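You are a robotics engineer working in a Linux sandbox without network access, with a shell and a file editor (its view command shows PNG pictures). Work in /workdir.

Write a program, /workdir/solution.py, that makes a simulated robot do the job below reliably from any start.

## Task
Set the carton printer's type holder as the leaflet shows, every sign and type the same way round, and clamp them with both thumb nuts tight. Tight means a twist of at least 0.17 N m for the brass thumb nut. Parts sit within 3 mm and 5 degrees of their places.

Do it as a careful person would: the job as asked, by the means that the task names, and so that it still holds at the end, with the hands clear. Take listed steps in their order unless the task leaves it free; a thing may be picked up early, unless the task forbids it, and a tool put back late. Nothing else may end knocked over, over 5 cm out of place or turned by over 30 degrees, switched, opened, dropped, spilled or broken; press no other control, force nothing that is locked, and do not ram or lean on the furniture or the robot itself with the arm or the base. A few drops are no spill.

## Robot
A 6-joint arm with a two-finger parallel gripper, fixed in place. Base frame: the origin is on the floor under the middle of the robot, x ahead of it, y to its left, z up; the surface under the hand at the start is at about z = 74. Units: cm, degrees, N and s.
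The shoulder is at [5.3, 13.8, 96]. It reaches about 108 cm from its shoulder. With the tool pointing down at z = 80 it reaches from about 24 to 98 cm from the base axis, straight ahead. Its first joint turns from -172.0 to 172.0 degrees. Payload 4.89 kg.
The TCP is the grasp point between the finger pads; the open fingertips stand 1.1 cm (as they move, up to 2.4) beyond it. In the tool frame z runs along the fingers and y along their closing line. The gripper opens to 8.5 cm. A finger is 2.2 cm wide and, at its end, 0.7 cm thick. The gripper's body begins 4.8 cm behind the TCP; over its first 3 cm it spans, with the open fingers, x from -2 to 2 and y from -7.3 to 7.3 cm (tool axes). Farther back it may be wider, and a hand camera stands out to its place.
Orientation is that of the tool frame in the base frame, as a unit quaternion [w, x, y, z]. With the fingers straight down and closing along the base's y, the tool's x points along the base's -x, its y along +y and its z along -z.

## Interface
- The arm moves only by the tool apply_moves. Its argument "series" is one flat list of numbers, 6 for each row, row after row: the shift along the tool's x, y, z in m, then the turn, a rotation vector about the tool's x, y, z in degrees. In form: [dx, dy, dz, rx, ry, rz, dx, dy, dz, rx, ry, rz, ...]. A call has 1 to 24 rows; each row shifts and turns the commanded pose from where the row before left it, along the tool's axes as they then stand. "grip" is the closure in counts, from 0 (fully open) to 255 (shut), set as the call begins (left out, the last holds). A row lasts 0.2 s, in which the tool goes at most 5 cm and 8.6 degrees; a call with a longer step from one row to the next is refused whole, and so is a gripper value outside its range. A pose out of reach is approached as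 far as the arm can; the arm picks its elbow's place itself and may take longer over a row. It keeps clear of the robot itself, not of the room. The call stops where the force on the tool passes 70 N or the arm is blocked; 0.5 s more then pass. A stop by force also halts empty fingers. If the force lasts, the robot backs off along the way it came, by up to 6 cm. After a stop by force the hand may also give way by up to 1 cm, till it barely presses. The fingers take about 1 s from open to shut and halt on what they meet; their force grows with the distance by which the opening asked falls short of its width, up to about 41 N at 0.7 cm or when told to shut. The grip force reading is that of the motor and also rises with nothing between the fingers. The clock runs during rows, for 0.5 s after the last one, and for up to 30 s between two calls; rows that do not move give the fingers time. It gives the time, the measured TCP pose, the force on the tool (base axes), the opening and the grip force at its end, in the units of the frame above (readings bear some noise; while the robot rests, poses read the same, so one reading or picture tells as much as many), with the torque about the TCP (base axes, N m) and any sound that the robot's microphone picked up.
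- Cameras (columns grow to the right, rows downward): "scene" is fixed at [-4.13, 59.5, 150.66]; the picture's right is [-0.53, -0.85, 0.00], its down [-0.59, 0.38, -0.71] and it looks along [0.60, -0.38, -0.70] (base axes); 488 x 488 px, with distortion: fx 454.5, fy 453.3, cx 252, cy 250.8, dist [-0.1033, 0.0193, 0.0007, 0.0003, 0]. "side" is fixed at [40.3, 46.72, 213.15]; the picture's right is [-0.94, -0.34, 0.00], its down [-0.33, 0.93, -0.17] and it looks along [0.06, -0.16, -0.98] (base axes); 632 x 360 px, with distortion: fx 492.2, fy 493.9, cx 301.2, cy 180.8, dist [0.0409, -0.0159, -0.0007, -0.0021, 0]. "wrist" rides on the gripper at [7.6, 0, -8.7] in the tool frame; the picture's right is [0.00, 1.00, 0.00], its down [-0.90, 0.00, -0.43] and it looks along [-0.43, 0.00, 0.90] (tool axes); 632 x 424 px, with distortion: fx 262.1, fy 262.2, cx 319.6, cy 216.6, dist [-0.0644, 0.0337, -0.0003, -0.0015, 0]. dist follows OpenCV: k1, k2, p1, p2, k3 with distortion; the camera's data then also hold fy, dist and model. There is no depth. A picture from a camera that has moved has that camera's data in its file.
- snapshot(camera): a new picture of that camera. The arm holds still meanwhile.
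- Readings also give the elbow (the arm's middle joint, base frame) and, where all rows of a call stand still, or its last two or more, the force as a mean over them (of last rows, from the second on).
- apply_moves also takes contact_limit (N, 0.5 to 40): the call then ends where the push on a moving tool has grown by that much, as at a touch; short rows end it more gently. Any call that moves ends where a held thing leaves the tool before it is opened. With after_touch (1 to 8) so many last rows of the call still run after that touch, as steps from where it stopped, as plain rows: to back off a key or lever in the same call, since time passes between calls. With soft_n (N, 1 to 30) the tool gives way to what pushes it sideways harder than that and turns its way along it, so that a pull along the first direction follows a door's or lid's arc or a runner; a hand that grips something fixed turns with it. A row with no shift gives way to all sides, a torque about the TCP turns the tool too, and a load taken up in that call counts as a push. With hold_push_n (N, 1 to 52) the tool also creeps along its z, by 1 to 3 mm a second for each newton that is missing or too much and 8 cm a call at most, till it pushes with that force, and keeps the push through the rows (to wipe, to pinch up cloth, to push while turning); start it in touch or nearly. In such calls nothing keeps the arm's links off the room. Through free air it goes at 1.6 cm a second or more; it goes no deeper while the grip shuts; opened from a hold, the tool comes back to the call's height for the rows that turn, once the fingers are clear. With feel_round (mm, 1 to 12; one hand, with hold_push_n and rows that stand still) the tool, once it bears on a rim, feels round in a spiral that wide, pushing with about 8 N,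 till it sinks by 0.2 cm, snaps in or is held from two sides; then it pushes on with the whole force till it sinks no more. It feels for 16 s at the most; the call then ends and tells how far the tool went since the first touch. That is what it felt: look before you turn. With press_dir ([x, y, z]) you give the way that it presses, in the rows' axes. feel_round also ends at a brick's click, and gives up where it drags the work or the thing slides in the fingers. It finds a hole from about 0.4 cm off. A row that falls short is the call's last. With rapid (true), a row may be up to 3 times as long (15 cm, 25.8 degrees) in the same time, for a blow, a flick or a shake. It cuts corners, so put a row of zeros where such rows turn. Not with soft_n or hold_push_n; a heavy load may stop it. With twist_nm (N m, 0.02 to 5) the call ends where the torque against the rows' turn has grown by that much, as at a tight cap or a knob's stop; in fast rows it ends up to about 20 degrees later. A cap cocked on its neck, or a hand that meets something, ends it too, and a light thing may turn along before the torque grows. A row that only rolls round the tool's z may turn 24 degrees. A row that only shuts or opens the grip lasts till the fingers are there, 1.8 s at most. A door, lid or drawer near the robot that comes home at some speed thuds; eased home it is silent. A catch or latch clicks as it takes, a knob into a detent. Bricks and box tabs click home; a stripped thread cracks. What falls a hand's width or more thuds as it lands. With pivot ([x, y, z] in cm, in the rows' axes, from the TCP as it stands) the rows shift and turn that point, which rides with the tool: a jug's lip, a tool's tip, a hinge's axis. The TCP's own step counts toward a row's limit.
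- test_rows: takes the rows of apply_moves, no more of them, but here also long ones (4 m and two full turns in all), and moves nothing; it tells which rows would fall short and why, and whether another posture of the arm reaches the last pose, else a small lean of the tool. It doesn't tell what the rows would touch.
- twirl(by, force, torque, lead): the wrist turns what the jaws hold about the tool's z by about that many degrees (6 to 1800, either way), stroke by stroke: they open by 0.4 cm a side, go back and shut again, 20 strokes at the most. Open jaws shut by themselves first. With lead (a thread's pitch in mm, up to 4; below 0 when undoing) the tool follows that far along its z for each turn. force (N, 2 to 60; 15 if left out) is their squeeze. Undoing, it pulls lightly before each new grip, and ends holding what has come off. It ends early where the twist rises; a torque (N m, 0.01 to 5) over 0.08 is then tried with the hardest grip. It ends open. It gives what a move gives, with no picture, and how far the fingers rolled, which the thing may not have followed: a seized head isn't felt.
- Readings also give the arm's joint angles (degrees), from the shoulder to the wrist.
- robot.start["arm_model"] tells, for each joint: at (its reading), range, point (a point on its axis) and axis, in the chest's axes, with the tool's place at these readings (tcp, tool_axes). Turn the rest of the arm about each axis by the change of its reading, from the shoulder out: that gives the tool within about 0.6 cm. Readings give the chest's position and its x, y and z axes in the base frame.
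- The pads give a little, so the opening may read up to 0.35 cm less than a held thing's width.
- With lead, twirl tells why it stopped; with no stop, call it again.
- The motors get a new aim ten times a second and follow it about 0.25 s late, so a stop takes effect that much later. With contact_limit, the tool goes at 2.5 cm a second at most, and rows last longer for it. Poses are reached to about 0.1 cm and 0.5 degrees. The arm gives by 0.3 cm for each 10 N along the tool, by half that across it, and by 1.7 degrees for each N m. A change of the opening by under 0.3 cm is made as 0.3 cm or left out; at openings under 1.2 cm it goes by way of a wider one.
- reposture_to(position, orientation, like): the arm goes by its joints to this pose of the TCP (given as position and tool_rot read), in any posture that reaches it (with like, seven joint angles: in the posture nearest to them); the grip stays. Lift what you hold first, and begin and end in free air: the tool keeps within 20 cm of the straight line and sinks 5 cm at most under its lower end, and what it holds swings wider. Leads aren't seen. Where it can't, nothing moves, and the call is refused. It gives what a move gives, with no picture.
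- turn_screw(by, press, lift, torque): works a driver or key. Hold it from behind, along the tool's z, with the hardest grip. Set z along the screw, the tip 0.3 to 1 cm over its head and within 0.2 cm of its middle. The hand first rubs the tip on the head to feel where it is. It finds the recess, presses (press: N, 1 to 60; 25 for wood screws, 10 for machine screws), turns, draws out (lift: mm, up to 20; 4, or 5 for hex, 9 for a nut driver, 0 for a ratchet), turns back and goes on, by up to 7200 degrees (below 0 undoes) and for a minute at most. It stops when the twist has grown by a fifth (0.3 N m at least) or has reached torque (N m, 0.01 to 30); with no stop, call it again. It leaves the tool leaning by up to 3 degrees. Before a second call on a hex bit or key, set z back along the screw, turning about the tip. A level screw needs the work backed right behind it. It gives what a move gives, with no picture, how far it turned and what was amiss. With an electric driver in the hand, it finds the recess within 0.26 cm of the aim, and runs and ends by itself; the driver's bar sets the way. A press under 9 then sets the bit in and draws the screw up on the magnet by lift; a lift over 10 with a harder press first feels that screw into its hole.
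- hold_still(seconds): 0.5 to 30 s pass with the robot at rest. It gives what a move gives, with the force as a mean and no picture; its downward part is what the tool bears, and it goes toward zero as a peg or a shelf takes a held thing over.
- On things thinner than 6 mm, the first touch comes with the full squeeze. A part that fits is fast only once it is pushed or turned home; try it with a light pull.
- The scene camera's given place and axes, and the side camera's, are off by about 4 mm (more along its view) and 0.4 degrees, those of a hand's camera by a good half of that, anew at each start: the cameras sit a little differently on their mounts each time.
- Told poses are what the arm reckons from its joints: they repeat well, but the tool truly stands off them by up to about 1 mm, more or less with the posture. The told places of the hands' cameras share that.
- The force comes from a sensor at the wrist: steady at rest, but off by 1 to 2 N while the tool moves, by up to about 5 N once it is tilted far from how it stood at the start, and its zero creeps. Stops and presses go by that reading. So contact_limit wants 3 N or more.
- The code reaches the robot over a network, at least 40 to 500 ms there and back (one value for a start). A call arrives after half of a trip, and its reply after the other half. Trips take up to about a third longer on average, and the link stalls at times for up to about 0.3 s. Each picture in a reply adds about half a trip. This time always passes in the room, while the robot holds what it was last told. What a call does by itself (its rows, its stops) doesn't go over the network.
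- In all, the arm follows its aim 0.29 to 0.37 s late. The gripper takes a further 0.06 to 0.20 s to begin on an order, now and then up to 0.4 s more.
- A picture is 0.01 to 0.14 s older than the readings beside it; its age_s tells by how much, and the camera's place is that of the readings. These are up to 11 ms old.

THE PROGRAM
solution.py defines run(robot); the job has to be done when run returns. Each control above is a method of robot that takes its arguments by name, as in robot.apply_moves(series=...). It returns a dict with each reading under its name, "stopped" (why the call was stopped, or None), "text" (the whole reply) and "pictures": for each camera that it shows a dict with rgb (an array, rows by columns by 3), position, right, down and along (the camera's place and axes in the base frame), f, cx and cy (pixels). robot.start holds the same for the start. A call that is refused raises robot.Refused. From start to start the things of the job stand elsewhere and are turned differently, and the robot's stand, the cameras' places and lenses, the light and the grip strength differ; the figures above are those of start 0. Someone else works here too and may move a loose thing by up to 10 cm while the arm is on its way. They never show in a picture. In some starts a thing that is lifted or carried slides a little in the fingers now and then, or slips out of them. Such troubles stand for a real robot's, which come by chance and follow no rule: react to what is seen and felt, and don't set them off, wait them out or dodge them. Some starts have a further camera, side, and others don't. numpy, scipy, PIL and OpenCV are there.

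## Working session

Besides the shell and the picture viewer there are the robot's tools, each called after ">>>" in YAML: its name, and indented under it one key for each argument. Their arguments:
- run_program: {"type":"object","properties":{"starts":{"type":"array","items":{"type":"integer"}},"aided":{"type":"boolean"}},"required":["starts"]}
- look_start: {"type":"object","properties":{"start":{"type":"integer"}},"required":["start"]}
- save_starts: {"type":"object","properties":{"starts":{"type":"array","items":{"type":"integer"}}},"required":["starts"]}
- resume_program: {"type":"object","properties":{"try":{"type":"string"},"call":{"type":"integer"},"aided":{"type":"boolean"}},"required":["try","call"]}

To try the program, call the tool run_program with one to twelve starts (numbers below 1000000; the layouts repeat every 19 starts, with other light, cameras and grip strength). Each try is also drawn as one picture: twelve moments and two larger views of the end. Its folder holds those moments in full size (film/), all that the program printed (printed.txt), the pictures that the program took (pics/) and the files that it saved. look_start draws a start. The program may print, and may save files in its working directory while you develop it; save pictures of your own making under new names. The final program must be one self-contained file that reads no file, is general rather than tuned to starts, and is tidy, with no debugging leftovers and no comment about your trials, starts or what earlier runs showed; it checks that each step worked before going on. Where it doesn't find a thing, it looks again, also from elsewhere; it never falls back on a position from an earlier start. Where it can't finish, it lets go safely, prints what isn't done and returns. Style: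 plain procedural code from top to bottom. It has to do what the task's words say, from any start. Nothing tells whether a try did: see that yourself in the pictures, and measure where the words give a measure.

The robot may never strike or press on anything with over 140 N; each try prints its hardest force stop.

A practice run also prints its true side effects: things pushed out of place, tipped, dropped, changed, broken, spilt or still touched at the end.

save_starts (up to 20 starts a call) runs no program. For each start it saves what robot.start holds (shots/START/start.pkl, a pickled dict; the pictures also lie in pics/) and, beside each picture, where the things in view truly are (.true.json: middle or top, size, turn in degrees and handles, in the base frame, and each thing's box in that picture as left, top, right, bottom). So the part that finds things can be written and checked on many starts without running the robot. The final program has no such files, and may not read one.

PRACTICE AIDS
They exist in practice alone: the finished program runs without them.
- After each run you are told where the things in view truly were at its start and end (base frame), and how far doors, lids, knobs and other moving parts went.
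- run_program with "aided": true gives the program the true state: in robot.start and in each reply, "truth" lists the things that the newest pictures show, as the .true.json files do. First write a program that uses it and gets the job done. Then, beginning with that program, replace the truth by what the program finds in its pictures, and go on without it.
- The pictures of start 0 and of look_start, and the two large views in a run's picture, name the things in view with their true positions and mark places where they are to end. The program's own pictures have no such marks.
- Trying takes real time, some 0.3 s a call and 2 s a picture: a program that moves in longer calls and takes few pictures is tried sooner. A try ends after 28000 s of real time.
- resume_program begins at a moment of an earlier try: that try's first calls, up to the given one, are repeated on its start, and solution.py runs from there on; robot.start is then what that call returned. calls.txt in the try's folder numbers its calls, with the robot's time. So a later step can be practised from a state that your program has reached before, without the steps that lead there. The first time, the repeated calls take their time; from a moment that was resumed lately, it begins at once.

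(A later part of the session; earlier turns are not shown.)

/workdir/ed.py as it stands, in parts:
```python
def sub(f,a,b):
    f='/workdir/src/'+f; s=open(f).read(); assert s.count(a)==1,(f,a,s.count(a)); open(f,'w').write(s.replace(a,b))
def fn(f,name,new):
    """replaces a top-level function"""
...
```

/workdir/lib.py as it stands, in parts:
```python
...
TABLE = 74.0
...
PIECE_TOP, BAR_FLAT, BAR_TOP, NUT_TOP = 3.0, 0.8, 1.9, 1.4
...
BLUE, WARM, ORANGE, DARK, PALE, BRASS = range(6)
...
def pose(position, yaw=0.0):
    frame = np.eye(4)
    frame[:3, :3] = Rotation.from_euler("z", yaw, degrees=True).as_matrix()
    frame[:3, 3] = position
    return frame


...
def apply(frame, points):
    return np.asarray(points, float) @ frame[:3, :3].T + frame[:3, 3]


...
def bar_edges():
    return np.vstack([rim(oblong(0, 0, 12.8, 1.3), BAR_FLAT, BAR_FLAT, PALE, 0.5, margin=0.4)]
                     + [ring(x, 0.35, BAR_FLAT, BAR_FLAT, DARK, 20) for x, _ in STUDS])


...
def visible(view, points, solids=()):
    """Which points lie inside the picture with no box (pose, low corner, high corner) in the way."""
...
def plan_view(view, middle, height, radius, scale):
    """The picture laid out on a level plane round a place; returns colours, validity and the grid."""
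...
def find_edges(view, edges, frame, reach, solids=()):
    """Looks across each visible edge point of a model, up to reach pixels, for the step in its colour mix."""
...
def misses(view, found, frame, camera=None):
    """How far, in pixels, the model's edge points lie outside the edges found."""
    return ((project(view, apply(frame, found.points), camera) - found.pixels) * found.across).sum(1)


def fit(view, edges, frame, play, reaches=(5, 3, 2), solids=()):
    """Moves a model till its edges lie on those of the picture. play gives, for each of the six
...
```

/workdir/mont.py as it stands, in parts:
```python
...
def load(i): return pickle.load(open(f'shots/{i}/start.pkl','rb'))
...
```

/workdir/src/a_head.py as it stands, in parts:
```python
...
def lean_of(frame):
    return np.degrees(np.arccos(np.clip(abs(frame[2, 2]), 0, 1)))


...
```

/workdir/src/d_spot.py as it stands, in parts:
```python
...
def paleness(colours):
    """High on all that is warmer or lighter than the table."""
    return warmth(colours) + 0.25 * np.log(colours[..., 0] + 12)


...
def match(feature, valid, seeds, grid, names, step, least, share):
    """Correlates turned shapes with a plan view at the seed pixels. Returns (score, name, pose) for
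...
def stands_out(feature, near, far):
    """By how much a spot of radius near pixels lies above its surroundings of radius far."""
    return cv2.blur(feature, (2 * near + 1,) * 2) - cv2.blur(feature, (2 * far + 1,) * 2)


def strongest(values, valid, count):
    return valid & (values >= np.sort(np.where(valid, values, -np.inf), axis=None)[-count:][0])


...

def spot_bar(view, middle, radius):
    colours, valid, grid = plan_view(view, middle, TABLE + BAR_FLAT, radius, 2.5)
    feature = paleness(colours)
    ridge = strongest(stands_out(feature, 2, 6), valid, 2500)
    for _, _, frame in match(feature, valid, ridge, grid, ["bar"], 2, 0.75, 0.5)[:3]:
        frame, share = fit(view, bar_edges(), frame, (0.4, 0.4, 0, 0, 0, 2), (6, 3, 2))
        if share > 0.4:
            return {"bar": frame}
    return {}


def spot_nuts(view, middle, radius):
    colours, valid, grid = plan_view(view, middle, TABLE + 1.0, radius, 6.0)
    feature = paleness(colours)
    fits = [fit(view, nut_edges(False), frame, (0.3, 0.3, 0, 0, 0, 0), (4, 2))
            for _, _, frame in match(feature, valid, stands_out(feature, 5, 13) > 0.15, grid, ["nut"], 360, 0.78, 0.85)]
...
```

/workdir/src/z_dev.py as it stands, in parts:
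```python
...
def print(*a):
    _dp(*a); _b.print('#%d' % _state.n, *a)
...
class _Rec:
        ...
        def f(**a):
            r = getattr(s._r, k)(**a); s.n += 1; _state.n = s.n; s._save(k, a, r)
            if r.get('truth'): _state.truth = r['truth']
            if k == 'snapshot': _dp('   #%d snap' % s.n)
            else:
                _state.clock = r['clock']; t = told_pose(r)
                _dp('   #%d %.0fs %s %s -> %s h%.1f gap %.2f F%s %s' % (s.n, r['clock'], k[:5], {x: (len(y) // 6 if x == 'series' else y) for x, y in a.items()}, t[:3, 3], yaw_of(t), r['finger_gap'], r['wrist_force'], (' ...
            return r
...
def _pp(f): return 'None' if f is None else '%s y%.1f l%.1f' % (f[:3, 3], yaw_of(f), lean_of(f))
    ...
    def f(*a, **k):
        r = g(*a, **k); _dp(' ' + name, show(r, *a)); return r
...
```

```bash
cd /workdir && cat src/g_handle.py
```

```text
# ---------------------------------------------------------------- picking up and putting down

def sides_to_grip(name):
    """The sides by which a part can be gripped, as turn, roll and width, each with the places for the
    fingertips there, as shift across the fingers, height over the part's underside and drawback."""
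    if name in NUTS:
        tips = [(shift, height, 0.3 * abs(shift) + 0.5 * abs(height - 0.4))
                for shift in (0.0, -0.45, 0.45) for height in (0.4, 0.7, 0.9, 0.05, -0.3)]
        return [(turn, 0, 2 * NUT_RADIUS, tips) for turn in range(0, 360, 20)]
    if name == "bar":
        rib = (0, 0.6, [(2.0, BAR_FLAT + 0.2, 0.0)])
        others = [(roll, width, [(shift, height, drawback + 0.06 * abs(shift)) for shift in (0.0, -5.0, 5.0)])
                  for roll, width, height, drawback in ((90, 0.8, 0.95, 0.0), (-90, 0.8, 0.95, 0.0), (132, 2.4, -0.5, 0.9),
                                                        (-132, 2.4, -0.5, 0.9), (180, 2.6, -0.2, 0.0))]
        return [(turn, *side) for turn in (0, 180) for side in [rib, *others]]
    x, y = half_body(name)
    return [(turn, 0, 2 * across, [(shift, height, 0.2 * abs(shift) + 0.3 * (height - 1.2))
                                   for shift in (0.0, -0.4 * along, 0.4 * along) for height in (1.2, 1.8)])
            for turn, across, along in ((0, y, x), (180, y, x), (90, x, y), (270, x, y))]


def grips_on(job, name):
    """The grips on a part that the arm can take. The hand leans only for what lies awry or too far away.
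    A direct grip lets the part go straight into the holder."""
    frame, awry = job.things[name], name in job.awry
    far = overreach(job, tool_pose((*frame[:2, 3], HOVER), 0)) > -2
    axis = pose((0, 0, BAR_FLAT / 2))
    for (turn, roll, width, tips), tilt in product(sides_to_grip(name), range(-180, 180, 15) if awry or far else [0]):
        side = frame @ axis @ pose((0, 0, 0), turn) @ nudge((0, 0, 0, roll, 0, 0)) @ np.linalg.inv(axis)
        way = tool_pose((0, 0, 0), 0, tilt)
        hand = side @ way
        lean = np.degrees(np.arccos(np.clip(-hand[2, 2], -1, 1)))
        if lean > 50 or hand[2, 0] < -0.6 or winding(job, hand)[1] < 12 + 0.6 * lean:
            continue
        from_below = abs(tilt) > 90
        width += 0.8 * (from_below and name in PIECES and turn % 180 == 0)
        left_over = abs(tilt - np.clip(tilt, *TILT_RANGE)) + abs(roll - np.clip(roll, *ROLL_RANGE))
        for (shift, height, drawback), spare in product(tips, (2.2, 1.6, 0.8) if awry else (1.6, 0.8)):
            pads = height + 0.8 * abs(way[2, 2]) + 1.1 * abs(way[2, 0])
            tool = side @ pose((shift, 0, top_of(name) - pads if from_below else pads)) @ way
            tool = tool @ pose((0, 0, 0.8 - fingertips(width)))
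            direct = not (awry or tilt or name in PIECES and turn % 180 or name in NUTS and shift)
            drawback += 0.2 * (2.2 - spare) + 0.008 * lean + 0.004 * min(abs(tilt), 45) + 0.02 * left_over - 0.6 * direct
            if overreach(job, at_height(tool, max(tool[2, 3], HOVER))) < 0:
                yield SimpleNamespace(name=name, tool=tool, width=width, opening=width + spare, tilt=tilt, roll=roll,
                                      direct=direct, drawback=drawback)


def best_grip(job, names):
    """Of all grips on the named parts, the one with room for the hand, few drawbacks and a short way.
    Those like one that has been tried in vain come later."""
    def cost(grip):
        turn = abs(winding(job, grip.tool)[0] - winding(job, job.aim)[0])
        alike = sum(np.allclose(grip.tool[:3, :3], tool[:3, :3], atol=0.3) and apart(grip.tool, tool) < 1.5
                    for tool in job.tried)
        return grip.drawback + 0.002 * apart(grip.tool, job.aim) + 0.0004 * turn + 0.5 * alike

    best, least = None, np.inf
    for grip in sorted((grip for name in names for grip in grips_on(job, name)), key=cost):
        if cost(grip) >= least:
            break
        on_the_way = [box for back in (0.6, 1.2) for box in hand_boxes(grip.tool @ pose((0, 0, -back)), grip.opening)[:4]]
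        points = filling(hand_boxes(grip.tool, grip.opening) + hand_boxes(grip.tool, grip.width)[:2] + on_the_way)
        if points[:, 2].min() > TABLE + 0.2:
            grip.room = clearance(points, obstacles(job, grip.name))
            total = cost(grip) + max(0.0, 0.6 - grip.room) + 6 * max(0.0, 0.15 - grip.room)
            if total < least:
                best, least = grip, total
    if best is None:
        raise Unfinished(f"out of reach: {', '.join(names)}")
    return best


def approach(job, names):
    """Hovers over one of the named parts till a fresh picture confirms the grip on it."""
    fresh = set()
    for _ in range(6):
        grip = best_grip(job, names)
        if grip.name in fresh and apart(grip.tool, job.aim) < 3 and abs(wrap(yaw_of(grip.tool) - yaw_of(job.aim))) < 25:
            return grip
        if abs(job.gap - grip.opening) > 0.3:
            set_fingers(job, grip.opening)
        place = job.things[grip.name][:2, 3]
        travel(job, at_height(grip.tool, HOVER))
        fresh = take_stock(job, look(job), place, 14)
        if grip.name not in fresh:
            job.astray[grip.name] = place
            job.tried.append(grip.tool)
            raise Setback(f"{grip.name} is not where it was")
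    raise Setback("no steady sight of the next part")


def grasp(job, grip):
    frame, leeway = job.things[grip.name], 0.8 if grip.name in job.awry else 0.2
    if abs(job.gap - grip.opening) > 0.3:
        set_fingers(job, grip.opening)
    job.astray[grip.name] = middle_of(grip.name, frame)[:2]
    job.tried.append(grip.tool)
    travel(job, cruising(job, grip.tool))
    stopped = move(job, [grip.tool], 0.5, contact_limit=6)
    shortfall = local(grip.tool, job.tool[:3, 3]) * (1, 0, 1)
    if stopped and shortfall[2] < -leeway:
        raise Setback(f"the fingers met something on their way down to {grip.name}")
    set_fingers(job, 0.0)
    if abs(job.gap - grip.width) > leeway + 0.1 or job.gap < 0.3:
        set_fingers(job, max(grip.opening, job.gap + 0.8))
        raise Setback(f"the fingers did not close on {grip.name} as they should")
    del job.things[grip.name], job.astray[grip.name]
    job.awry.discard(grip.name)
    job.held = SimpleNamespace(name=grip.name, width=job.gap, tilt=grip.tilt, roll=grip.roll,
                               offset=np.linalg.inv(grip.tool @ pose(shortfall)) @ frame)


def pick(job, names):
    """Lifts one of the named parts that is not done yet, held so that it can go straight into the holder."""
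    names = [name for name in names if name not in job.done]
    grip = approach(job, names)
    grasp(job, grip)
    if not grip.direct:
        raise Setback(f"{grip.name} lay awkwardly and is taken afresh from a free place")
    if grip.name in NUTS:
        job.held.offset[:3, :3] = tool_pose((0, 0, 0), 0)[:3, :3]
    measure_load(job, look(job), (1, 0, 0))
    rise(job)


def measure_load(job, view, way):
    """Finds where the held part sits between the fingers. One picture can't tell the two ways along the pads apart, so
    the level one is measured while the part stands on the table, and the upright one, in which it may slide, later."""
    name = job.held.name
    edges = nut_edges(True) if name in NUTS else bar_edges() if name == "bar" else piece_edges(name)
    play = (*(0.4 * np.abs(way) + (0, 0.05, 0)), 0, 0, 0.15)
    best = (None, 0.0)
    for slide in (0, 0.3, -0.3, 0.6, -0.6, 0.9, 1.2):
        sighting = fit(view, edges, view.tool @ job.held.offset @ pose(slide * np.array(way)), play, (6, 3, 2))
        best = max(best, sighting, key=lambda pair: pair[1])
        if best[1] > 0.8:
            break
    if best[1] < 0.55:
        raise Setback(f"{name} does not sit square in the fingers")
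    job.held.offset = np.linalg.inv(view.tool) @ best[0]


def let_go(job, spare):
    """Opens and draws back. The part counts as astray till it has been checked."""
    held, job.held = job.held, None
    job.things[held.name] = job.tool @ held.offset
    job.astray[held.name] = middle_of(held.name, job.things[held.name])[:2]
    set_fingers(job, held.width + spare)
    rise(job)


def set_aside(job):
    """Puts the held part down on a free place, as nearly upright as the hand can lean.
    Only places between those where things have stood are sure to be on the table."""
    holder, held, boxes = job.things["holder"], job.held, obstacles(job)
    ground = cv2.convexHull(np.float32([holder[:2, 3], *job.ground]))
    lean = (np.clip(held.tilt, *TILT_RANGE), np.clip(held.roll, *ROLL_RANGE))
    height = TABLE - filling(load_boxes(job, tool_pose((0, 0, 0), 0, *lean)))[:, 2].min()

    def merit(tool):
        hand = hand_boxes(tool, held.width + 2.0)
        room = min(4.0, clearance(filling(hand[:4] + load_boxes(job, tool)), boxes), 2 + clearance(filling(hand), boxes))
        inside = cv2.pointPolygonTest(ground, tuple(tool[:2, 3]), True)
        return (room + 3 * min(0.0, room - 1) + 0.5 * min(0.0, inside - 2) - 0.01 * apart(tool, job.aim)
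                - max(0.0, overreach(job, tool_pose((*tool[:2, 3], HOVER), 0)) + 8))

    tools = [tool_pose(apply(holder, (x, y, height - TABLE)), yaw_of(holder) + turn, *lean)
             for x, y, turn in product(range(-30, 31, 3), range(-21, 4, 3), range(0, 360, 90))]
    travel(job, cruising(job, max((tool for tool in tools if winding(job, tool)[1] > 45), key=merit)))
    lower(job, height - 1.5, 0.3, 5)
    let_go(job, 2.0)


def slide_clear(job, name):
    """Presses the shut fingertips on a part that lies too cramped for a grip, and draws it towards free room."""
    boxes, body = obstacles(job, name), filling(boxes_of(name, job.things[name]))
    top = np.array([*middle_of(name, job.things[name])[:2], body[:, 2].max() + fingertips(0)])
    way = max((pose((0, 0, 0), heading)[:3, 0] for heading in range(0, 360, 15)),
              key=lambda way: sum(clearance(body + (0, 0, 0.8) + way * distance, boxes) for distance in (0.5, 1, 2, 3)))
    tools = [tool_pose(top, wrist_stop(job, top) + turn) for turn in range(90, 270, 15)]
    set_fingers(job, 0.0)
    travel(job, cruising(job, max(tools, key=lambda tool: clearance(filling(hand_boxes(tool, 0.0)), boxes))))
    job.astray[name] = top[:2]
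    if lower(job, top[2] - 1.5, 0.15, 4):
        move(job, [pose((0, 0, -0.22)) @ job.aim])
        move(job, [pose(2.5 * way) @ job.aim], 0.5, contact_limit=14)


def line_up(job, place, height, turn):
    """Brings the held part over a place in the holder, its underside at a height, by pictures that show both."""
    holder = job.things["holder"]

    def aim():
        return holder @ pose((*place, height), turn) @ np.linalg.inv(job.held.offset)

    travel(job, cruising(job, aim()))
    for _ in range(4):
        view = look(job)
        measure_load(job, view, (0, 0, -1))
        holder = follow_holder(job, view)
        error = np.linalg.inv(view.tool) @ aim()
        if np.abs(error[:2, 3]).max() < 0.07 and abs(error[2, 3]) < 0.25 and abs(yaw_of(error)) < 0.6:
            return
        job.aim = view.tool
        move(job, [at_height(aim(), max(job.aim[2, 3], aim()[2, 3]))])
        if lower(job, aim()[2, 3], 0.5, 5) and underside_height(job) > height + 0.2:
            raise Setback(f"{job.held.name} met something on its way down")


def underside_height(job):
    return (job.tool @ job.held.offset)[2, 3] - TABLE


def lower_load(job, height, step, limit):
    """Lowers the held part till its underside is at a height over the table or it meets something."""
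    lower(job, job.tool[2, 3] + height - underside_height(job), step, limit)


def feel_in(job, push):
    command(job, "apply_moves", series=[0.0] * 24, hold_push_n=push, feel_round=3)
    job.aim = job.tool
```

```bash
cd /workdir && cat src/h_job.py; cat build.sh; cat src/z_dev.py
```

```text
# ---------------------------------------------------------------- the steps of the leaflet

def top_height(job, place, expected):
    """Feels with shut fingers how high something stands over the table at a place in the holder."""
    holder = job.things["holder"]
    set_fingers(job, 0.0)
    tools = [tool_pose(apply(holder, (*place, 0)), yaw_of(holder) + turn) for turn in (0, 180)]
    travel(job, cruising(job, min(tools, key=lambda tool: abs(winding(job, tool)[0] - winding(job, job.aim)[0]))))
    lower(job, TABLE + expected - 0.4 + fingertips(0), 0.1, 6)
    height = job.tool[2, 3] - fingertips(0) - TABLE
    rise(job)
    return height


def stands_flat(job, name):
    return top_height(job, POCKETS[name], POCKET_FLOOR + PIECE_TOP) < POCKET_FLOOR + PIECE_TOP + 0.16


def tick_off(job, name):
    del job.astray[name]
    job.done.add(name)


def strike_off(job, names):
    for name in names:
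        job.done.remove(name)
        job.astray[name] = job.things[name][:2, 3]
    if names:
        raise Setback(f"not properly seated: {', '.join(names)}")


def set_piece(job, names):
    """Sets one more of the named pieces into its pocket."""
    pick(job, names)
    name = job.held.name
    line_up(job, POCKETS[name], FRAME_TOP + 0.4, 0)
    lower_load(job, POCKET_FLOOR - 0.3, 0.1, 5)
    if underside_height(job) > POCKET_FLOOR + 0.12:
        feel_in(job, 8)
    if underside_height(job) > POCKET_FLOOR + 0.35:
        raise Setback(f"{name} has not found its pocket")
    let_go(job, 0.8)
    move(job, [at_height(job.aim, HOVER + 1)])
    if not (in_pocket(job, name, look(job)) and stands_flat(job, name)):
        raise Setback(f"{name} has not gone home in its pocket")
    tick_off(job, name)


def unseated(job):
    """The pieces that no picture from above shows in their own pockets."""
    holder, names = job.things["holder"], list(POCKETS)
    for y in (0, -5):
        if names:
            view = look_down(job, apply(holder, (0, y, 0)), 26, yaw_of(holder) - 90)
            names = [name for name in names if not in_pocket(job, name, view)]
    return names


def set_bar(job):
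    pick(job, ["bar"])
    middle = np.mean(STUDS, axis=0)
    turned = wrap(yaw_of(job.tool @ job.held.offset) - yaw_of(job.things["holder"]))
    line_up(job, middle, STUD_TOP + 0.5, 180 * (abs(turned) > 90))
    lower_load(job, BAR_SEAT + 0.6, 0.12, 6)
    if underside_height(job) > BAR_SEAT + 1.0:
        feel_in(job, 10)
    if underside_height(job) > BAR_SEAT + 1.0:
        raise Setback("the bar has not gone on to the studs")
    let_go(job, 0.7)
    seat = top_height(job, middle, BAR_SEAT + BAR_TOP) - BAR_TOP
    job.things["bar"] = job.things["holder"] @ pose((*middle, seat))
    if seat > BAR_SEAT + 0.18:
        grasp(job, best_grip(job, ["bar"]))
        set_aside(job)
        strike_off(job, [name for name in POCKETS if not stands_flat(job, name)])
    if abs(seat - BAR_SEAT) > 0.18:
        raise Setback("the bar did not lie flat on the pieces' feet")
    tick_off(job, "bar")


def twist_withstood(job):
    """Turns the nut on in small steps with the hardest grip, past a whole facet of its rim, and reads the twist."""
    heading = max(winding(job, job.tool)[0], wrist_stop(job, job.tool[:2, 3]) + 70)
    move(job, [tool_pose(job.tool[:3, 3], heading)])
    zero = np.mean([set_fingers(job, 3.7)["ft_torque"][2] for _ in range(4)])
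    set_fingers(job, 0.0)
    twists = [0.0, 0.0]
    while len(twists) < 24 and np.mean(twists[-2:]) < TWIST and job.gap > NUT_RADIUS:
        twists.append(command(job, "apply_moves", series=[0.0] * 5 + [1.8])["ft_torque"][2] - zero)
    set_fingers(job, 3.7)
    job.aim = job.tool
    return np.convolve(twists, (0.5, 0.5)).max()


def screw_down(job):
    """Spins the nut between the fingers down its stud; returns the twist that it withstands in the end."""
    twist = 0.0
    for rounds in range(5):
        stopped = command(job, "twirl", by=1800, lead=1.0, torque=TWIST)["stopped"]
        job.aim = job.tool
        if stopped or rounds >= 2:
            twist = max(twist, twist_withstood(job))
        if twist > 1.25 * TIGHT:
            break
    return twist


def set_nut(job, stud):
    pick(job, NUTS)
    name = job.held.name
    line_up(job, stud, STUD_TOP + 0.4, 180 * (stud[0] > 0))
    lower_load(job, STUD_TOP - 0.6, 0.1, 5)
    feel_in(job, 8)
    if underside_height(job) > STUD_TOP - 0.25:
        raise Setback("the nut has not found the stud")
    job.held, job.things[name] = None, job.things["holder"] @ pose((*stud, BAR_SEAT + BAR_FLAT))
    job.astray[name] = job.things[name][:2, 3]
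    twist = screw_down(job)
    if twist < TIGHT / 2:
        raise Setback("the nut turns without getting tight")
    rise(job)
    if top_height(job, stud, BAR_SEAT + BAR_FLAT + NUT_TOP) > BAR_SEAT + BAR_FLAT + NUT_TOP + 0.2:
        raise Setback("the nut has stuck before it reached the bar")
    print(f"{name} withstands {twist:.2f} N m")
    job.slack += [name] * bool(twist < TIGHT)
    tick_off(job, name)


def unscrew(job, name, stud):
    """Takes a nut off the stud on which it sits."""
    job.things[name] = job.things["holder"] @ pose((*stud, BAR_SEAT + BAR_FLAT + 0.3))
    job.awry.discard(name)
    grasp(job, best_grip(job, [name]))
    held, job.held = job.held, None
    for _ in range(4):
        command(job, "twirl", by=-1800, lead=-1.0)
        job.aim = job.tool
        if abs(job.gap - held.width) < 0.3:
            job.held = held
            return
    job.astray[name] = job.tool[:2, 3]
    raise Setback("the nut has not come off its stud")


def put_right(job):
    """Takes up one of the parts that lie awry, to be set aside more nearly upright, or gets it out of a tight corner."""
    grip = best_grip(job, sorted(job.awry))
    place = local(job.things["holder"], middle_of(grip.name, job.things[grip.name]))
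    studs = [stud for stud in STUDS if np.linalg.norm(place[:2] - stud) < 0.6]
    if grip.name in NUTS and studs:
        unscrew(job, grip.name, studs[0])
    elif grip.room < 0.1 and job.tries % 2:
        slide_clear(job, grip.name)
    else:
        grasp(job, grip)


def clear_hand(job):
    """Gets the hand empty and clear of everything."""
    rise(job)
    if job.held:
        set_aside(job)
    if job.astray:
        move(job, [at_height(job.aim, max(job.aim[2, 3], HOVER + 2))])


def find_everything(job):
    """Makes sure that the holder and all parts are known, looking afresh for what has gone astray."""
    if job.mount is None:
        find_holder(job)
        calibrate(job)
        survey(job)
    if job.astray.pop("holder", None) is not None:
        refind_holder(job)
    while job.astray:
        relocate(job, *job.astray.popitem())
    for name in PARTS:
        if name not in job.things:
            search(job, name)


def next_step(job):
    clear_hand(job)
    find_everything(job)
    if job.awry:
        put_right(job)
    elif not job.done.issuperset(BLOCKS):
        set_piece(job, BLOCKS)
    elif not job.done.issuperset(TYPES):
        set_piece(job, TYPES)
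    elif "bar" not in job.done:
        strike_off(job, unseated(job))
        set_bar(job)
    else:
        set_nut(job, STUDS[len(job.done.intersection(NUTS))])


def do_job(job):
    record = 0
    while not job.done.issuperset(PARTS):
        try:
            next_step(job)
        except Setback as setback:
            print(setback)
        job.tries = 0 if len(job.done) > record else job.tries + 1
        record = max(record, len(job.done))
        if job.tries == TRIES:
            raise Unfinished(f"{TRIES} attempts in a row got no further")
    job.done.difference_update(unseated(job))


def run(robot):
    tool = told_pose(robot.start)
    job = SimpleNamespace(
        robot=robot, shoulder=np.add(robot.start["chest position"], robot.start["arm_model"]["point"][0]),
        tool=tool, aim=tool, gap=robot.start["finger_gap"],  # as last read, and as last commanded
        mount=None,   # the camera's pose on the hand, once it is measured
        things={},    # the poses of what is known and not in the hand
        held=None,
        done=set(),
        slack=[],     # nuts that are on, but that the fingers could not get tight
        astray={},    # where to look for things whose pose is in doubt
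        awry=set(),   # parts that don't stand upright on the table
        ground=[],    # places where things have stood on the table
        tried=[],     # the tool's poses in the grips tried so far
        tries=0)      # attempts since a further part was done
    try:
        do_job(job)
    except (Setback, Unfinished) as reason:
        print(f"Stopping: {reason}")
        with suppress(Setback):
            clear_hand(job)
    undone = [name for name in PARTS if name not in job.done or name in job.slack]
    print(f"Not done: {', '.join(undone)}" if undone else "The holder is set and clamped.")
#!/bin/bash
# build.sh [final | extra dev files]
cd /workdir
cat src/[a-h]_*.py > lib.py
cp lib.py solution.py
if [ "$1" != final ]; then cat src/z_dev.py "$@" >> solution.py; fi
python -c "import solution" 


# ======== DEV ONLY
import pickle as _pk, time as _time
np.set_printoptions(suppress=True, precision=2, linewidth=200)
import builtins as _b
def _dp(*a):
    with open('dev.txt', 'a') as f: _b.print(*a, file=f)
def print(*a):
    _dp(*a); _b.print('#%d' % _state.n, *a)
_log = []; _state = SimpleNamespace(clock=0.0, n=0, truth={}, t0=_time.time())
_NM = {'umbrella': 'umbrella block', 'glass': 'glass block', 'arrows': 'arrows block', '2': 'figure two type', 'F': 'letter ef type', '7': 'figure seven type', '4': 'figure four type', 'R': 'letter ar type', 'T': 'letter tee type', 'bar': 'clamp bar', 'holder': 'type holder', 'one nut': 'brass thumb nut', 'other nut': 'brass thumb nut'}
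class _Rec:
    def __init__(s, robot): s._r = robot; s.start = robot.start; s.Refused = robot.Refused; s.n = 0; s._save('start', {}, robot.start)
    def _save(s, k, a, r):
        with open('log.pkl', 'ab') as f: _pk.dump((k, a, r), f)
    def __getattr__(s, k):
        def f(**a):
            r = getattr(s._r, k)(**a); s.n += 1; _state.n = s.n; s._save(k, a, r)
            if r.get('truth'): _state.truth = r['truth']
            if k == 'snapshot': _dp('   #%d snap' % s.n)
            else:
                _state.clock = r['clock']; t = told_pose(r)
                _dp('   #%d %.0fs %s %s -> %s h%.1f gap %.2f F%s %s' % (s.n, r['clock'], k[:5], {x: (len(y) // 6 if x == 'series' else y) for x, y in a.items()}, t[:3, 3], yaw_of(t), r['finger_gap'], r['wrist_force'], ('Tz %.2f ' % r['ft_torque'][2]) * (a.get('series', [0])[-1] == 1.8) + (r['stopped'] or '')[:70]), r.get('fingers rolled', ''))
            return r
        return f
def _pp(f): return 'None' if f is None else '%s y%.1f l%.1f' % (f[:3, 3], yaw_of(f), lean_of(f))
def _true(name):
    return [(t['centre'], t['yaw'], t['tilt']) for t in _state.truth if t['name'] == _NM.get(name)]
def _wrap(name, show):
    g = globals()[name]
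    def f(*a, **k):
        r = g(*a, **k); _dp(' ' + name, show(r, *a)); return r
    f.__name__ = name; globals()[name] = f
_lastfit = [0]
_fit0 = fit
def fit(*a, **k):
    r = _fit0(*a, **k); _lastfit[:] = [r[1], r[0]]; return r
_wrap('calibrate', lambda r, j: '%s %s %s leaflet %s' % (j.mount[:3, 3], Rotation.from_matrix((np.linalg.inv(drawn_mount()) @ j.mount)[:3, :3]).as_rotvec(degrees=True), _pp(j.things['holder']), _pp(np.linalg.inv(j.things['holder']) @ j.things['leaflet'])))
_wrap('take_stock', lambda r, j, *a: '; '.join('%s %s' % (n, _pp(j.things[n])) for n in r))
_wrap('best_grip', lambda g, j, *a: '%s direct %d tilt %d roll %d lean %.0f w %.1f open %.1f drawback %.2f room %.2f tool %s part %s true %s' % (g.name, g.direct, g.tilt, g.roll, lean_of(g.tool), g.width, g.opening, g.drawback, clearance(filling(hand_boxes(g.tool, g.opening)), obstacles(j, g.name)), _pp(g.tool), _pp(j.things[g.name]), _true(g.name)))
def _mid(n, f): return 'None' if f is None else '%s y%.0f tilt %.0f' % (middle_of(n, f), yaw_of(f), np.degrees(np.arccos(np.clip(f[2, 2], -1, 1))))
def _rel(r, j, n, p):
    tr = sorted(_true(n), key=lambda t: np.hypot(*(t[0][:2] - (j.things[n][:2, 3] if n in j.things else p))))[:1]
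    if n in j.awry or n not in j.things or (tr and tr[0][2] > 2): print('DEV', n, _mid(n, j.things.get(n)), 'true', tr, 'awry' * (n in j.awry))
    return '%s %s true %s' % (n, _mid(n, j.things.get(n)), _true(n))
_wrap('relocate', _rel)
_wrap('locate', lambda r, n, *a: '%s q%.2f %s' % (n, r[1], _mid(n, r[0])))
_wrap('upside_down', lambda r, *a: str(r))
_wrap('twist_withstood', lambda r, *a: '%.2f' % r)
_wrap('refind_holder', lambda r, j: _pp(j.things['holder']))
_wrap('measure_load', lambda r, j, v, w: '%s q%.2f true %s' % (_pp(j.held.offset), _lastfit[0], _true(j.held.name)))
_wrap('follow_holder', lambda r, j, v: '%s q%.2f' % (_pp(None if r is None else np.linalg.inv(j.things['holder']) @ r), _lastfit[0]))
_wrap('underside_height', lambda r, j: '%.2f' % r)
_wrap('top_height', lambda r, *a: '%.2f' % r)
_wrap('in_pocket', lambda r, j, n, v: '%s %s %s q%.2f true %s' % (n, r, _pp(np.linalg.inv(j.things['holder'] @ pose((*POCKETS[n], POCKET_FLOOR))) @ _lastfit[1]), _lastfit[0], _true(n)))
def _slid(r, j, v):
    x = j.held.offset[2, 3]
    if not hasattr(j.held, '_x'): j.held._x = x
    if abs(x - j.held._x) > 0.12: print('DEV slid', j.held.name, '%.2f -> %.2f' % (j.held._x, x), _true(j.held.name)); j.held._x = x
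    return ''
_ml = measure_load
def measure_load(j, v, *a):
    r = _ml(j, v, *a); _slid(r, j, v); return r
_run0 = run
def run(robot):
    _run0(_Rec(robot)); print('real time %.0f' % (_time.time() - _state.t0))
```

```bash
cd /workdir && export OMP_NUM_THREADS=1 && cat > b5.py <<'E'
import pickle,numpy as np,collections
np.set_printoptions(suppress=True,precision=2,linewidth=200)
O=pickle.load(open('b2.pkl','rb'))
def pol(name,f,show=False):
    C=collections.Counter()
    for run,n,z,g,r in O:
        k='high' if z>95 else 'hover' if 83<z<85 else 'other'; x=f(r)
        res='none' if x is None else 'ok' if x[2]<1.0 else 'WRONG'
        C[k,res]+=1
        if show and (res=='WRONG' or res=='none' and k=='hover'): print(run,n,k,'z%.0f g%.1f'%(z,g),res,x,'right:',r[r[:,2]<1][:1])
    print(name,sorted(C.items()))
def p(r,least,holes,pale,k,w):
    r=r[r[:,0]>least][:k]; r=r[(r[:,3]>=holes)&(r[:,5]>pale)]
    return r[(r[:,0]*w[0]+r[:,3]/40*w[1]+r[:,5]*w[2]).argmax()] if len(r) else None
for least in (.75,.65):
 for holes in (16,18,19):
  for pale in (0,.9):
   for w in ((1,0,0),(1,1,1),(1,.3,1)):
     pol(f'{least} {holes} {pale} {w}',lambda r:p(r,least,holes,pale,7,w))
pol('x',lambda r:p(r,.7,18,.9,7,(1,.3,1)),True)
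E
python b5.py; nproc
```

```text
0.75 16 0 (1, 0, 0) [(('high', 'none'), 19), (('high', 'ok'), 74), (('hover', 'WRONG'), 3), (('hover', 'none'), 9), (('hover', 'ok'), 69), (('other', 'WRONG'), 1), (('other', 'none'), 76), (('other', 'ok'), 48)]
0.75 16 0 (1, 1, 1) [(('high', 'none'), 19), (('high', 'ok'), 74), (('hover', 'WRONG'), 1), (('hover', 'none'), 9), (('hover', 'ok'), 71), (('other', 'WRONG'), 1), (('other', 'none'), 76), (('other', 'ok'), 48)]
0.75 16 0 (1, 0.3, 1) [(('high', 'none'), 19), (('high', 'ok'), 74), (('hover', 'WRONG'), 1), (('hover', 'none'), 9), (('hover', 'ok'), 71), (('other', 'WRONG'), 1), (('other', 'none'), 76), (('other', 'ok'), 48)]
0.75 16 0.9 (1, 0, 0) [(('high', 'none'), 19), (('high', 'ok'), 74), (('hover', 'WRONG'), 2), (('hover', 'none'), 10), (('hover', 'ok'), 69), (('other', 'none'), 77), (('other', 'ok'), 48)]
0.75 16 0.9 (1, 1, 1) [(('high', 'none'), 19), (('high', 'ok'), 74), (('hover', 'none'), 10), (('hover', 'ok'), 71), (('other', 'none'), 77), (('other', 'ok'), 48)]
0.75 16 0.9 (1, 0.3, 1) [(('high', 'none'), 19), (('high', 'ok'), 74), (('hover', 'none'), 10), (('hover', 'ok'), 71), (('other', 'none'), 77), (('other', 'ok'), 48)]
0.75 18 0 (1, 0, 0) [(('high', 'none'), 19), (('high', 'ok'), 74), (('hover', 'WRONG'), 1), (('hover', 'none'), 10), (('hover', 'ok'), 70), (('other', 'none'), 77), (('other', 'ok'), 48)]
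0.75 18 0 (1, 1, 1) [(('high', 'none'), 19), (('high', 'ok'), 74), (('hover', 'none'), 10), (('hover', 'ok'), 71), (('other', 'none'), 77), (('other', 'ok'), 48)]
0.75 18 0 (1, 0.3, 1) [(('high', 'none'), 19), (('high', 'ok'), 74), (('hover', 'none'), 10), (('hover', 'ok'), 71), (('other', 'none'), 77), (('other', 'ok'), 48)]
0.75 18 0.9 (1, 0, 0) [(('high', 'none'), 19), (('high', 'ok'), 74), (('hover', 'WRONG'), 1), (('hover', 'none'), 10), (('hover', 'ok'), 70), (('other', 'none'), 77), (('other', 'ok'), 48)]
0.75 18 0.9 (1, 1, 1) [(('high', 'none'), 19), (('high', 'ok'), 74), (('hover', 'none'), 10), (('hover', 'ok'), 71), (('other', 'none'), 77), (('other', 'ok'), 48)]
0.75 18 0.9 (1, 0.3, 1) [(('high', 'none'), 19), (('high', 'ok'), 74), (('hover', 'none'), 10), (('hover', 'ok'), 71), (('other', 'none'), 77), (('other', 'ok'), 48)]
0.75 19 0 (1, 0, 0) [(('high', 'none'), 19), (('high', 'ok'), 74), (('hover', 'WRONG'), 1), (('hover', 'none'), 10), (('hover', 'ok'), 70), (('other', 'none'), 77), (('other', 'ok'), 48)]
0.75 19 0 (1, 1, 1) [(('high', 'none'), 19), (('high', 'ok'), 74), (('hover', 'none'), 10), (('hover', 'ok'), 71), (('other', 'none'), 77), (('other', 'ok'), 48)]
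0.75 19 0 (1, 0.3, 1) [(('high', 'none'), 19), (('high', 'ok'), 74), (('hover', 'none'), 10), (('hover', 'ok'), 71), (('other', 'none'), 77), (('other', 'ok'), 48)]
0.75 19 0.9 (1, 0, 0) [(('high', 'none'), 19), (('high', 'ok'), 74), (('hover', 'WRONG'), 1), (('hover', 'none'), 10), (('hover', 'ok'), 70), (('other', 'none'), 77), (('other', 'ok'), 48)]
0.75 19 0.9 (1, 1, 1) [(('high', 'none'), 19), (('high', 'ok'), 74), (('hover', 'none'), 10), (('hover', 'ok'), 71), (('other', 'none'), 77), (('other', 'ok'), 48)]
0.75 19 0.9 (1, 0.3, 1) [(('high', 'none'), 19), (('high', 'ok'), 74), (('hover', 'none'), 10), (('hover', 'ok'), 71), (('other', 'none'), 77), (('other', 'ok'), 48)]
0.65 16 0 (1, 0, 0) [(('high', 'WRONG'), 2), (('high', 'none'), 16), (('high', 'ok'), 75), (('hover', 'WRONG'), 4), (('hover', 'none'), 8), (('hover', 'ok'), 69), (('other', 'WRONG'), 1), (('other', 'none'), 73), (('other', 'ok'), 51)]
0.65 16 0 (1, 1, 1) [(('high', 'WRONG'), 2), (('high', 'none'), 16), (('high', 'ok'), 75), (('hover', 'WRONG'), 2), (('hover', 'none'), 8), (('hover', 'ok'), 71), (('other', 'WRONG'), 1), (('other', 'none'), 73), (('other', 'ok'), 51)]
0.65 16 0 (1, 0.3, 1) [(('high', 'WRONG'), 2), (('high', 'none'), 16), (('high', 'ok'), 75), (('hover', 'WRONG'), 2), (('hover', 'none'), 8), (('hover', 'ok'), 71), (('other', 'WRONG'), 1), (('other', 'none'), 73), (('other', 'ok'), 51)]
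0.65 16 0.9 (1, 0, 0) [(('high', 'none'), 18), (('high', 'ok'), 75), (('hover', 'WRONG'), 2), (('hover', 'none'), 10), (('hover', 'ok'), 69), (('other', 'none'), 74), (('other', 'ok'), 51)]
0.65 16 0.9 (1, 1, 1) [(('high', 'none'), 18), (('high', 'ok'), 75), (('hover', 'none'), 10), (('hover', 'ok'), 71), (('other', 'none'), 74), (('other', 'ok'), 51)]
0.65 16 0.9 (1, 0.3, 1) [(('high', 'none'), 18), (('high', 'ok'), 75), (('hover', 'none'), 10), (('hover', 'ok'), 71), (('other', 'none'), 74), (('other', 'ok'), 51)]
0.65 18 0 (1, 0, 0) [(('high', 'WRONG'), 1), (('high', 'none'), 17), (('high', 'ok'), 75), (('hover', 'WRONG'), 2), (('hover', 'none'), 9), (('hover', 'ok'), 70), (('other', 'none'), 74), (('other', 'ok'), 51)]
0.65 18 0 (1, 1, 1) [(('high', 'WRONG'), 1), (('high', 'none'), 17), (('high', 'ok'), 75), (('hover', 'WRONG'), 1), (('hover', 'none'), 9), (('hover', 'ok'), 71), (('other', 'none'), 74), (('other', 'ok'), 51)]
0.65 18 0 (1, 0.3, 1) [(('high', 'WRONG'), 1), (('high', 'none'), 17), (('high', 'ok'), 75), (('hover', 'WRONG'), 1), (('hover', 'none'), 9), (('hover', 'ok'), 71), (('other', 'none'), 74), (('other', 'ok'), 51)]
0.65 18 0.9 (1, 0, 0) [(('high', 'none'), 18), (('high', 'ok'), 75), (('hover', 'WRONG'), 1), (('hover', 'none'), 10), (('hover', 'ok'), 70), (('other', 'none'), 74), (('other', 'ok'), 51)]
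0.65 18 0.9 (1, 1, 1) [(('high', 'none'), 18), (('high', 'ok'), 75), (('hover', 'none'), 10), (('hover', 'ok'), 71), (('other', 'none'), 74), (('other', 'ok'), 51)]
0.65 18 0.9 (1, 0.3, 1) [(('high', 'none'), 18), (('high', 'ok'), 75), (('hover', 'none'), 10), (('hover', 'ok'), 71), (('other', 'none'), 74), (('other', 'ok'), 51)]
0.65 19 0 (1, 0, 0) [(('high', 'WRONG'), 1), (('high', 'none'), 18), (('high', 'ok'), 74), (('hover', 'WRONG'), 2), (('hover', 'none'), 9), (('hover', 'ok'), 70), (('other', 'none'), 74), (('other', 'ok'), 51)]
0.65 19 0 (1, 1, 1) [(('high', 'WRONG'), 1), (('high', 'none'), 18), (('high', 'ok'), 74), (('hover', 'WRONG'), 1), (('hover', 'none'), 9), (('hover', 'ok'), 71), (('other', 'none'), 74), (('other', 'ok'), 51)]
0.65 19 0 (1, 0.3, 1) [(('high', 'WRONG'), 1), (('high', 'none'), 18), (('high', 'ok'), 74), (('hover', 'WRONG'), 1), (('hover', 'none'), 9), (('hover', 'ok'), 71), (('other', 'none'), 74), (('other', 'ok'), 51)]
0.65 19 0.9 (1, 0, 0) [(('high', 'none'), 19), (('high', 'ok'), 74), (('hover', 'WRONG'), 1), (('hover', 'none'), 10), (('hover', 'ok'), 70), (('other', 'none'), 74), (('other', 'ok'), 51)]
0.65 19 0.9 (1, 1, 1) [(('high', 'none'), 19), (('high', 'ok'), 74), (('hover', 'none'), 10), (('hover', 'ok'), 71), (('other', 'none'), 74), (('other', 'ok'), 51)]
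0.65 19 0.9 (1, 0.3, 1) [(('high', 'none'), 19), (('high', 'ok'), 74), (('hover', 'none'), 10), (('hover', 'ok'), 71), (('other', 'none'), 74), (('other', 'ok'), 51)]
019_start21 104 hover z85 g4.4 none None right: [[0.81 0.67 0.14 8.   8.   1.  ]]
019_start24 102 hover z85 g4.4 none None right: []
019_start29 100 hover z85 g4.5 none None right: []
021_start10 228 hover z84 g6.0 none None right: []
021_start16 154 hover z84 g5.2 none None right: []
022_start2 106 hover z85 g4.4 none None right: [[0.87 0.   0.98 0.   0.   1.  ]]
022_start40 110 hover z85 g4.5 none None right: [[0.86 0.   0.97 0.   0.   1.  ]]
022_start41 121 hover z85 g4.5 none None right: []
022_start43 113 hover z85 g4.5 none None right: []
024_start47 102 hover z85 g4.5 none None right: []
x [(('high', 'none'), 19), (('high', 'ok'), 74), (('hover', 'none'), 10), (('hover', 'ok'), 71), (('other', 'none'), 74), (('other', 'ok'), 51)]
1
```

```bash
cd /workdir && export OMP_NUM_THREADS=1 && cat ed.py && python - <<'E'
from ed import *
sub('src/d_spot.py','''def spot_bar(view, middle, radius):
    colours, valid, grid = plan_view(view, middle, TABLE + BAR_FLAT, radius, 2.5)
    feature = paleness(colours)
    ridge = strongest(stands_out(feature, 2, 6), valid, 2500)
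    for _, _, frame in match(feature, valid, ridge, grid, ["bar"], 2, 0.75, 0.5)[:3]:
        frame, share = fit(view, bar_edges(), frame, (0.4, 0.4, 0, 0, 0, 2), (6, 3, 2))
        if share > 0.4:
            return {"bar": frame}
    return {}
''','''def spot_bar(view, middle, radius):
    """The bar, by name. A whole hole has to show, as a shadow across the bar is easily taken for its end."""
    colours, valid, grid = plan_view(view, middle, TABLE + BAR_FLAT, radius, 2.5)
    feature = paleness(colours)
    ridge = strongest(stands_out(feature, 2, 6), valid, 2500)
    sightings = []
    for score, _, frame in match(feature, valid, ridge, grid, ["bar"], 2, 0.7, 0.5)[:7]:
        frame = fit(view, bar_edges(), frame, (0.4, 0.4, 0, 0, 0, 2), (6, 3, 2))[0]
        found = find_edges(view, bar_edges(), frame, 2)
        agree = found.mixes[np.abs(misses(view, found, frame)) < 1.5]
        holes, outline = np.sum(agree == DARK) / 40, np.sum(agree == PALE) / max(1, np.sum(found.tried == PALE))
        if holes >= 0.45 and outline > 0.9:
            sightings.append((score + holes + outline, frame))
    return {"bar": max(sightings, key=lambda sighting: sighting[0])[1]} if sightings else {}
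''')
E
./build.sh final; python b3.py | head -1
cat > b6.py <<'E'
import pickle,numpy as np,lib as S,collections,time
np.set_printoptions(suppress=True,precision=2,linewidth=200)
D=pickle.load(open('bars.pkl','rb')); C=collections.Counter(); t0=time.time(); E=collections.defaultdict(list)
for d in D:
    v=d['view']; u=v.rgb; v.rgb=u.astype(np.float32); c=np.array(d['t']['centre']); z=d['tool'][2,3]; high=z>95
    mid,rad=(d['tool'][:2,3],36) if high else (c[:2],14) if d['gap']<2.5 else (d['tool'][:2,3],16)
    k='high' if z>95 else 'barhover' if 83<z<85 and d['gap']<2.5 else 'other'
    r=S.spot_bar(v,mid,rad).get('bar'); e=None if r is None else np.linalg.norm(r[:2,3]-c[:2])
    C[k,'none' if r is None else 'ok' if e<1 else 'WRONG']+=1; v.rgb=u
    if r is not None: E[k].append(e)
    elif k=='high':
        ends=S.apply(S.pose((*c[:2],74.8),d['t']['yaw']),[(-12.8,0,0),(12.8,0,0),(0,0,0)])
        print(d['run'],d['n'],S.visible(v,ends),np.abs(c[:2]-mid))
print(sorted(C.items()),time.time()-t0,{k:np.percentile(e,[50,90,100]) for k,e in E.items()})
E
python b6.py
```

```text
def sub(f,a,b):
    f='/workdir/src/'+f; s=open(f).read(); assert s.count(a)==1,(f,a,s.count(a)); open(f,'w').write(s.replace(a,b))
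def fn(f,name,new):
    """replaces a top-level function"""
    import re
    f='/workdir/src/'+f; s=open(f).read()
    m=re.search(r'^def %s\(.*?(?=^\S|\Z)'%name,s,re.S|re.M) 
    m=re.search(r'^def %s\(.*?\n(?=\n\n|\Z)'%name,s,re.S|re.M); assert m,name
    rest=s[m.end():]
    open(f,'w').write(s[:m.start()]+(new.strip('\n')+'\n'+rest if new else rest.lstrip('\n')))
now [(('high', 'none'), 19), (('high', 'ok'), 74), (('hover', 'WRONG'), 15), (('hover', 'none'), 4), (('hover', 'ok'), 62), (('other', 'WRONG'), 13), (('other', 'none'), 66), (('other', 'ok'), 46)]
016_start11 3 [ True False False] [20.5  17.56]
016_start11 11 [ True False False] [34.13  3.03]
019_start25 3 [False  True  True] [29.13  3.79]
019_start25 17 [False False False] [16.99 22.06]
019_start29 11 [False  True False] [29.68  8.71]
021_start10 12 [False  True False] [29.64  8.61]
021_start15 4 [False  True False] [23.24 13.71]
021_start15 12 [False  True False] [34.86  1.25]
021_start17 4 [False  True False] [18.37 16.69]
021_start17 12 [False False False] [32.31  0.63]
021_start25 18 [False False False] [17.06 22.17]
022_start41 11 [False  True False] [31.63  1.06]
023_start44 4 [False  True  True] [31.15  2.81]
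023_start44 18 [False False False] [16.93 22.08]
024_start15 4 [False  True False] [23.31 13.68]
024_start15 12 [False  True  True] [34.83  1.15]
024_start17 4 [False  True False] [18.36 16.71]
024_start17 12 [False False False] [32.29  0.64]
024_start48 12 [False  True False] [29.73  8.76]
[(('barhover', 'WRONG'), 9), (('barhover', 'ok'), 51), (('high', 'none'), 19), (('high', 'ok'), 74), (('other', 'WRONG'), 19), (('other', 'none'), 70), (('other', 'ok'), 57)] 222.37112641334534 {'high': array([0.31, 0.54, 0.71]), 'other': array([ 0.36,  5.74, 11.24]), 'barhover': array([ 0.35,  9.15, 10.3 ])}Traceback (most recent call last):
  File "<stdin>", line 2, in <module>
  File "/workdir/ed.py", line 2, in sub
    f='/workdir/src/'+f; s=open(f).read(); assert s.count(a)==1,(f,a,s.count(a)); open(f,'w').write(s.replace(a,b))
                           ~~~~^^^
FileNotFoundError: [Errno 2] No such file or directory: '/workdir/src/src/d_spot.py'
```

```bash
cd /workdir && export OMP_NUM_THREADS=1 && python - <<'E'
from ed import *
fn('d_spot.py','spot_bar','''def spot_bar(view, middle, radius):
    """The bar, by name. A whole hole has to show, as a shadow across the bar is easily taken for its end."""
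    colours, valid, grid = plan_view(view, middle, TABLE + BAR_FLAT, radius, 2.5)
    feature = paleness(colours)
    ridge = strongest(stands_out(feature, 2, 6), valid, 2500)
    sightings = []
    for score, _, frame in match(feature, valid, ridge, grid, ["bar"], 2, 0.7, 0.5)[:7]:
        frame = fit(view, bar_edges(), frame, (0.4, 0.4, 0, 0, 0, 2), (6, 3, 2))[0]
        found = find_edges(view, bar_edges(), frame, 2)
        agree = found.mixes[np.abs(misses(view, found, frame)) < 1.5]
        holes = np.sum(agree == DARK) / np.sum(bar_edges()[:, 6] == DARK)
        outline = np.sum(agree == PALE) / max(1, np.sum(found.tried == PALE))
        if holes >= 0.45 and outline > 0.9:
            sightings.append((score + holes + outline, frame))
    return {"bar": max(sightings, key=lambda sighting: sighting[0])[1]} if sightings else {}
''')
E
./build.sh final; sed -i 's/^    elif k==.high.:/    elif 0:/' b6.py; python b6.py
```

```text
[(('barhover', 'ok'), 60), (('high', 'none'), 19), (('high', 'ok'), 74), (('other', 'none'), 84), (('other', 'ok'), 62)] 385.4837191104889 {'high': array([0.31, 0.54, 0.71]), 'other': array([0.31, 0.52, 0.69]), 'barhover': array([0.31, 0.44, 0.55])}
```

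```bash
cd /workdir && export OMP_NUM_THREADS=1 && python - <<'E'
from ed import *
fn('a_head.py','lean_of','')
s=open('src/z_dev.py').read()
s=s.replace("def _pp(f):","def lean_of(frame): return np.degrees(np.arccos(np.clip(abs(frame[2, 2]), 0, 1)))\ndef _pp(f):",1); open('src/z_dev.py','w').write(s)
E
./build.sh final; python - <<'E'
import ast,re
s=open('/workdir/solution.py').read(); t=ast.parse(s)
names=[n.id for n in ast.walk(t) if isinstance(n,ast.Name) and isinstance(n.ctx,ast.Load)]
for n in t.body:
    defs=[n.name] if isinstance(n,(ast.FunctionDef,ast.ClassDef)) else [x.id for x in ast.walk(n) if isinstance(x,ast.Name) and isinstance(x.ctx,ast.Store)] if isinstance(n,ast.Assign) else [(a.asname or a.name) for a in n.names] if isinstance(n,(ast.Import,ast.ImportFrom)) else []
    for d in defs:
        if d not in names: print('unused',d)
    if isinstance(n,ast.FunctionDef):
        st={x.id for x in ast.walk(n) if isinstance(x,ast.Name) and isinstance(x.ctx,ast.Store)}|{a.arg for x in ast.walk(n) if isinstance(x,ast.arguments) for a in x.args}
        ld={x.id for x in ast.walk(n) if isinstance(x,ast.Name) and isinstance(x.ctx,ast.Load)}
        if st-ld-{'_'}: print(n.name,st-ld-{'_'})
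L=s.split('\n'); print(len(L),[(i+1,len(l)) for i,l in enumerate(L) if len(l)>125]); print(re.findall(r'truth|open\(|pickle|start \d|trial',s)); print('\n\n\n\n' in s, [i for i,l in enumerate(L) if l!=l.rstrip()])
E
grep -n -B2 -A6 "def yaw_of" solution.py
```

```text
unused run
1579 []
[]
False []
98-
99-
100:def yaw_of(frame):
101-    return np.degrees(np.arctan2(frame[1, 0], frame[0, 0]))
102-
103-
104-def at_height(frame, height):
105-    return pose((0, 0, height - frame[2, 3])) @ frame
106-
```

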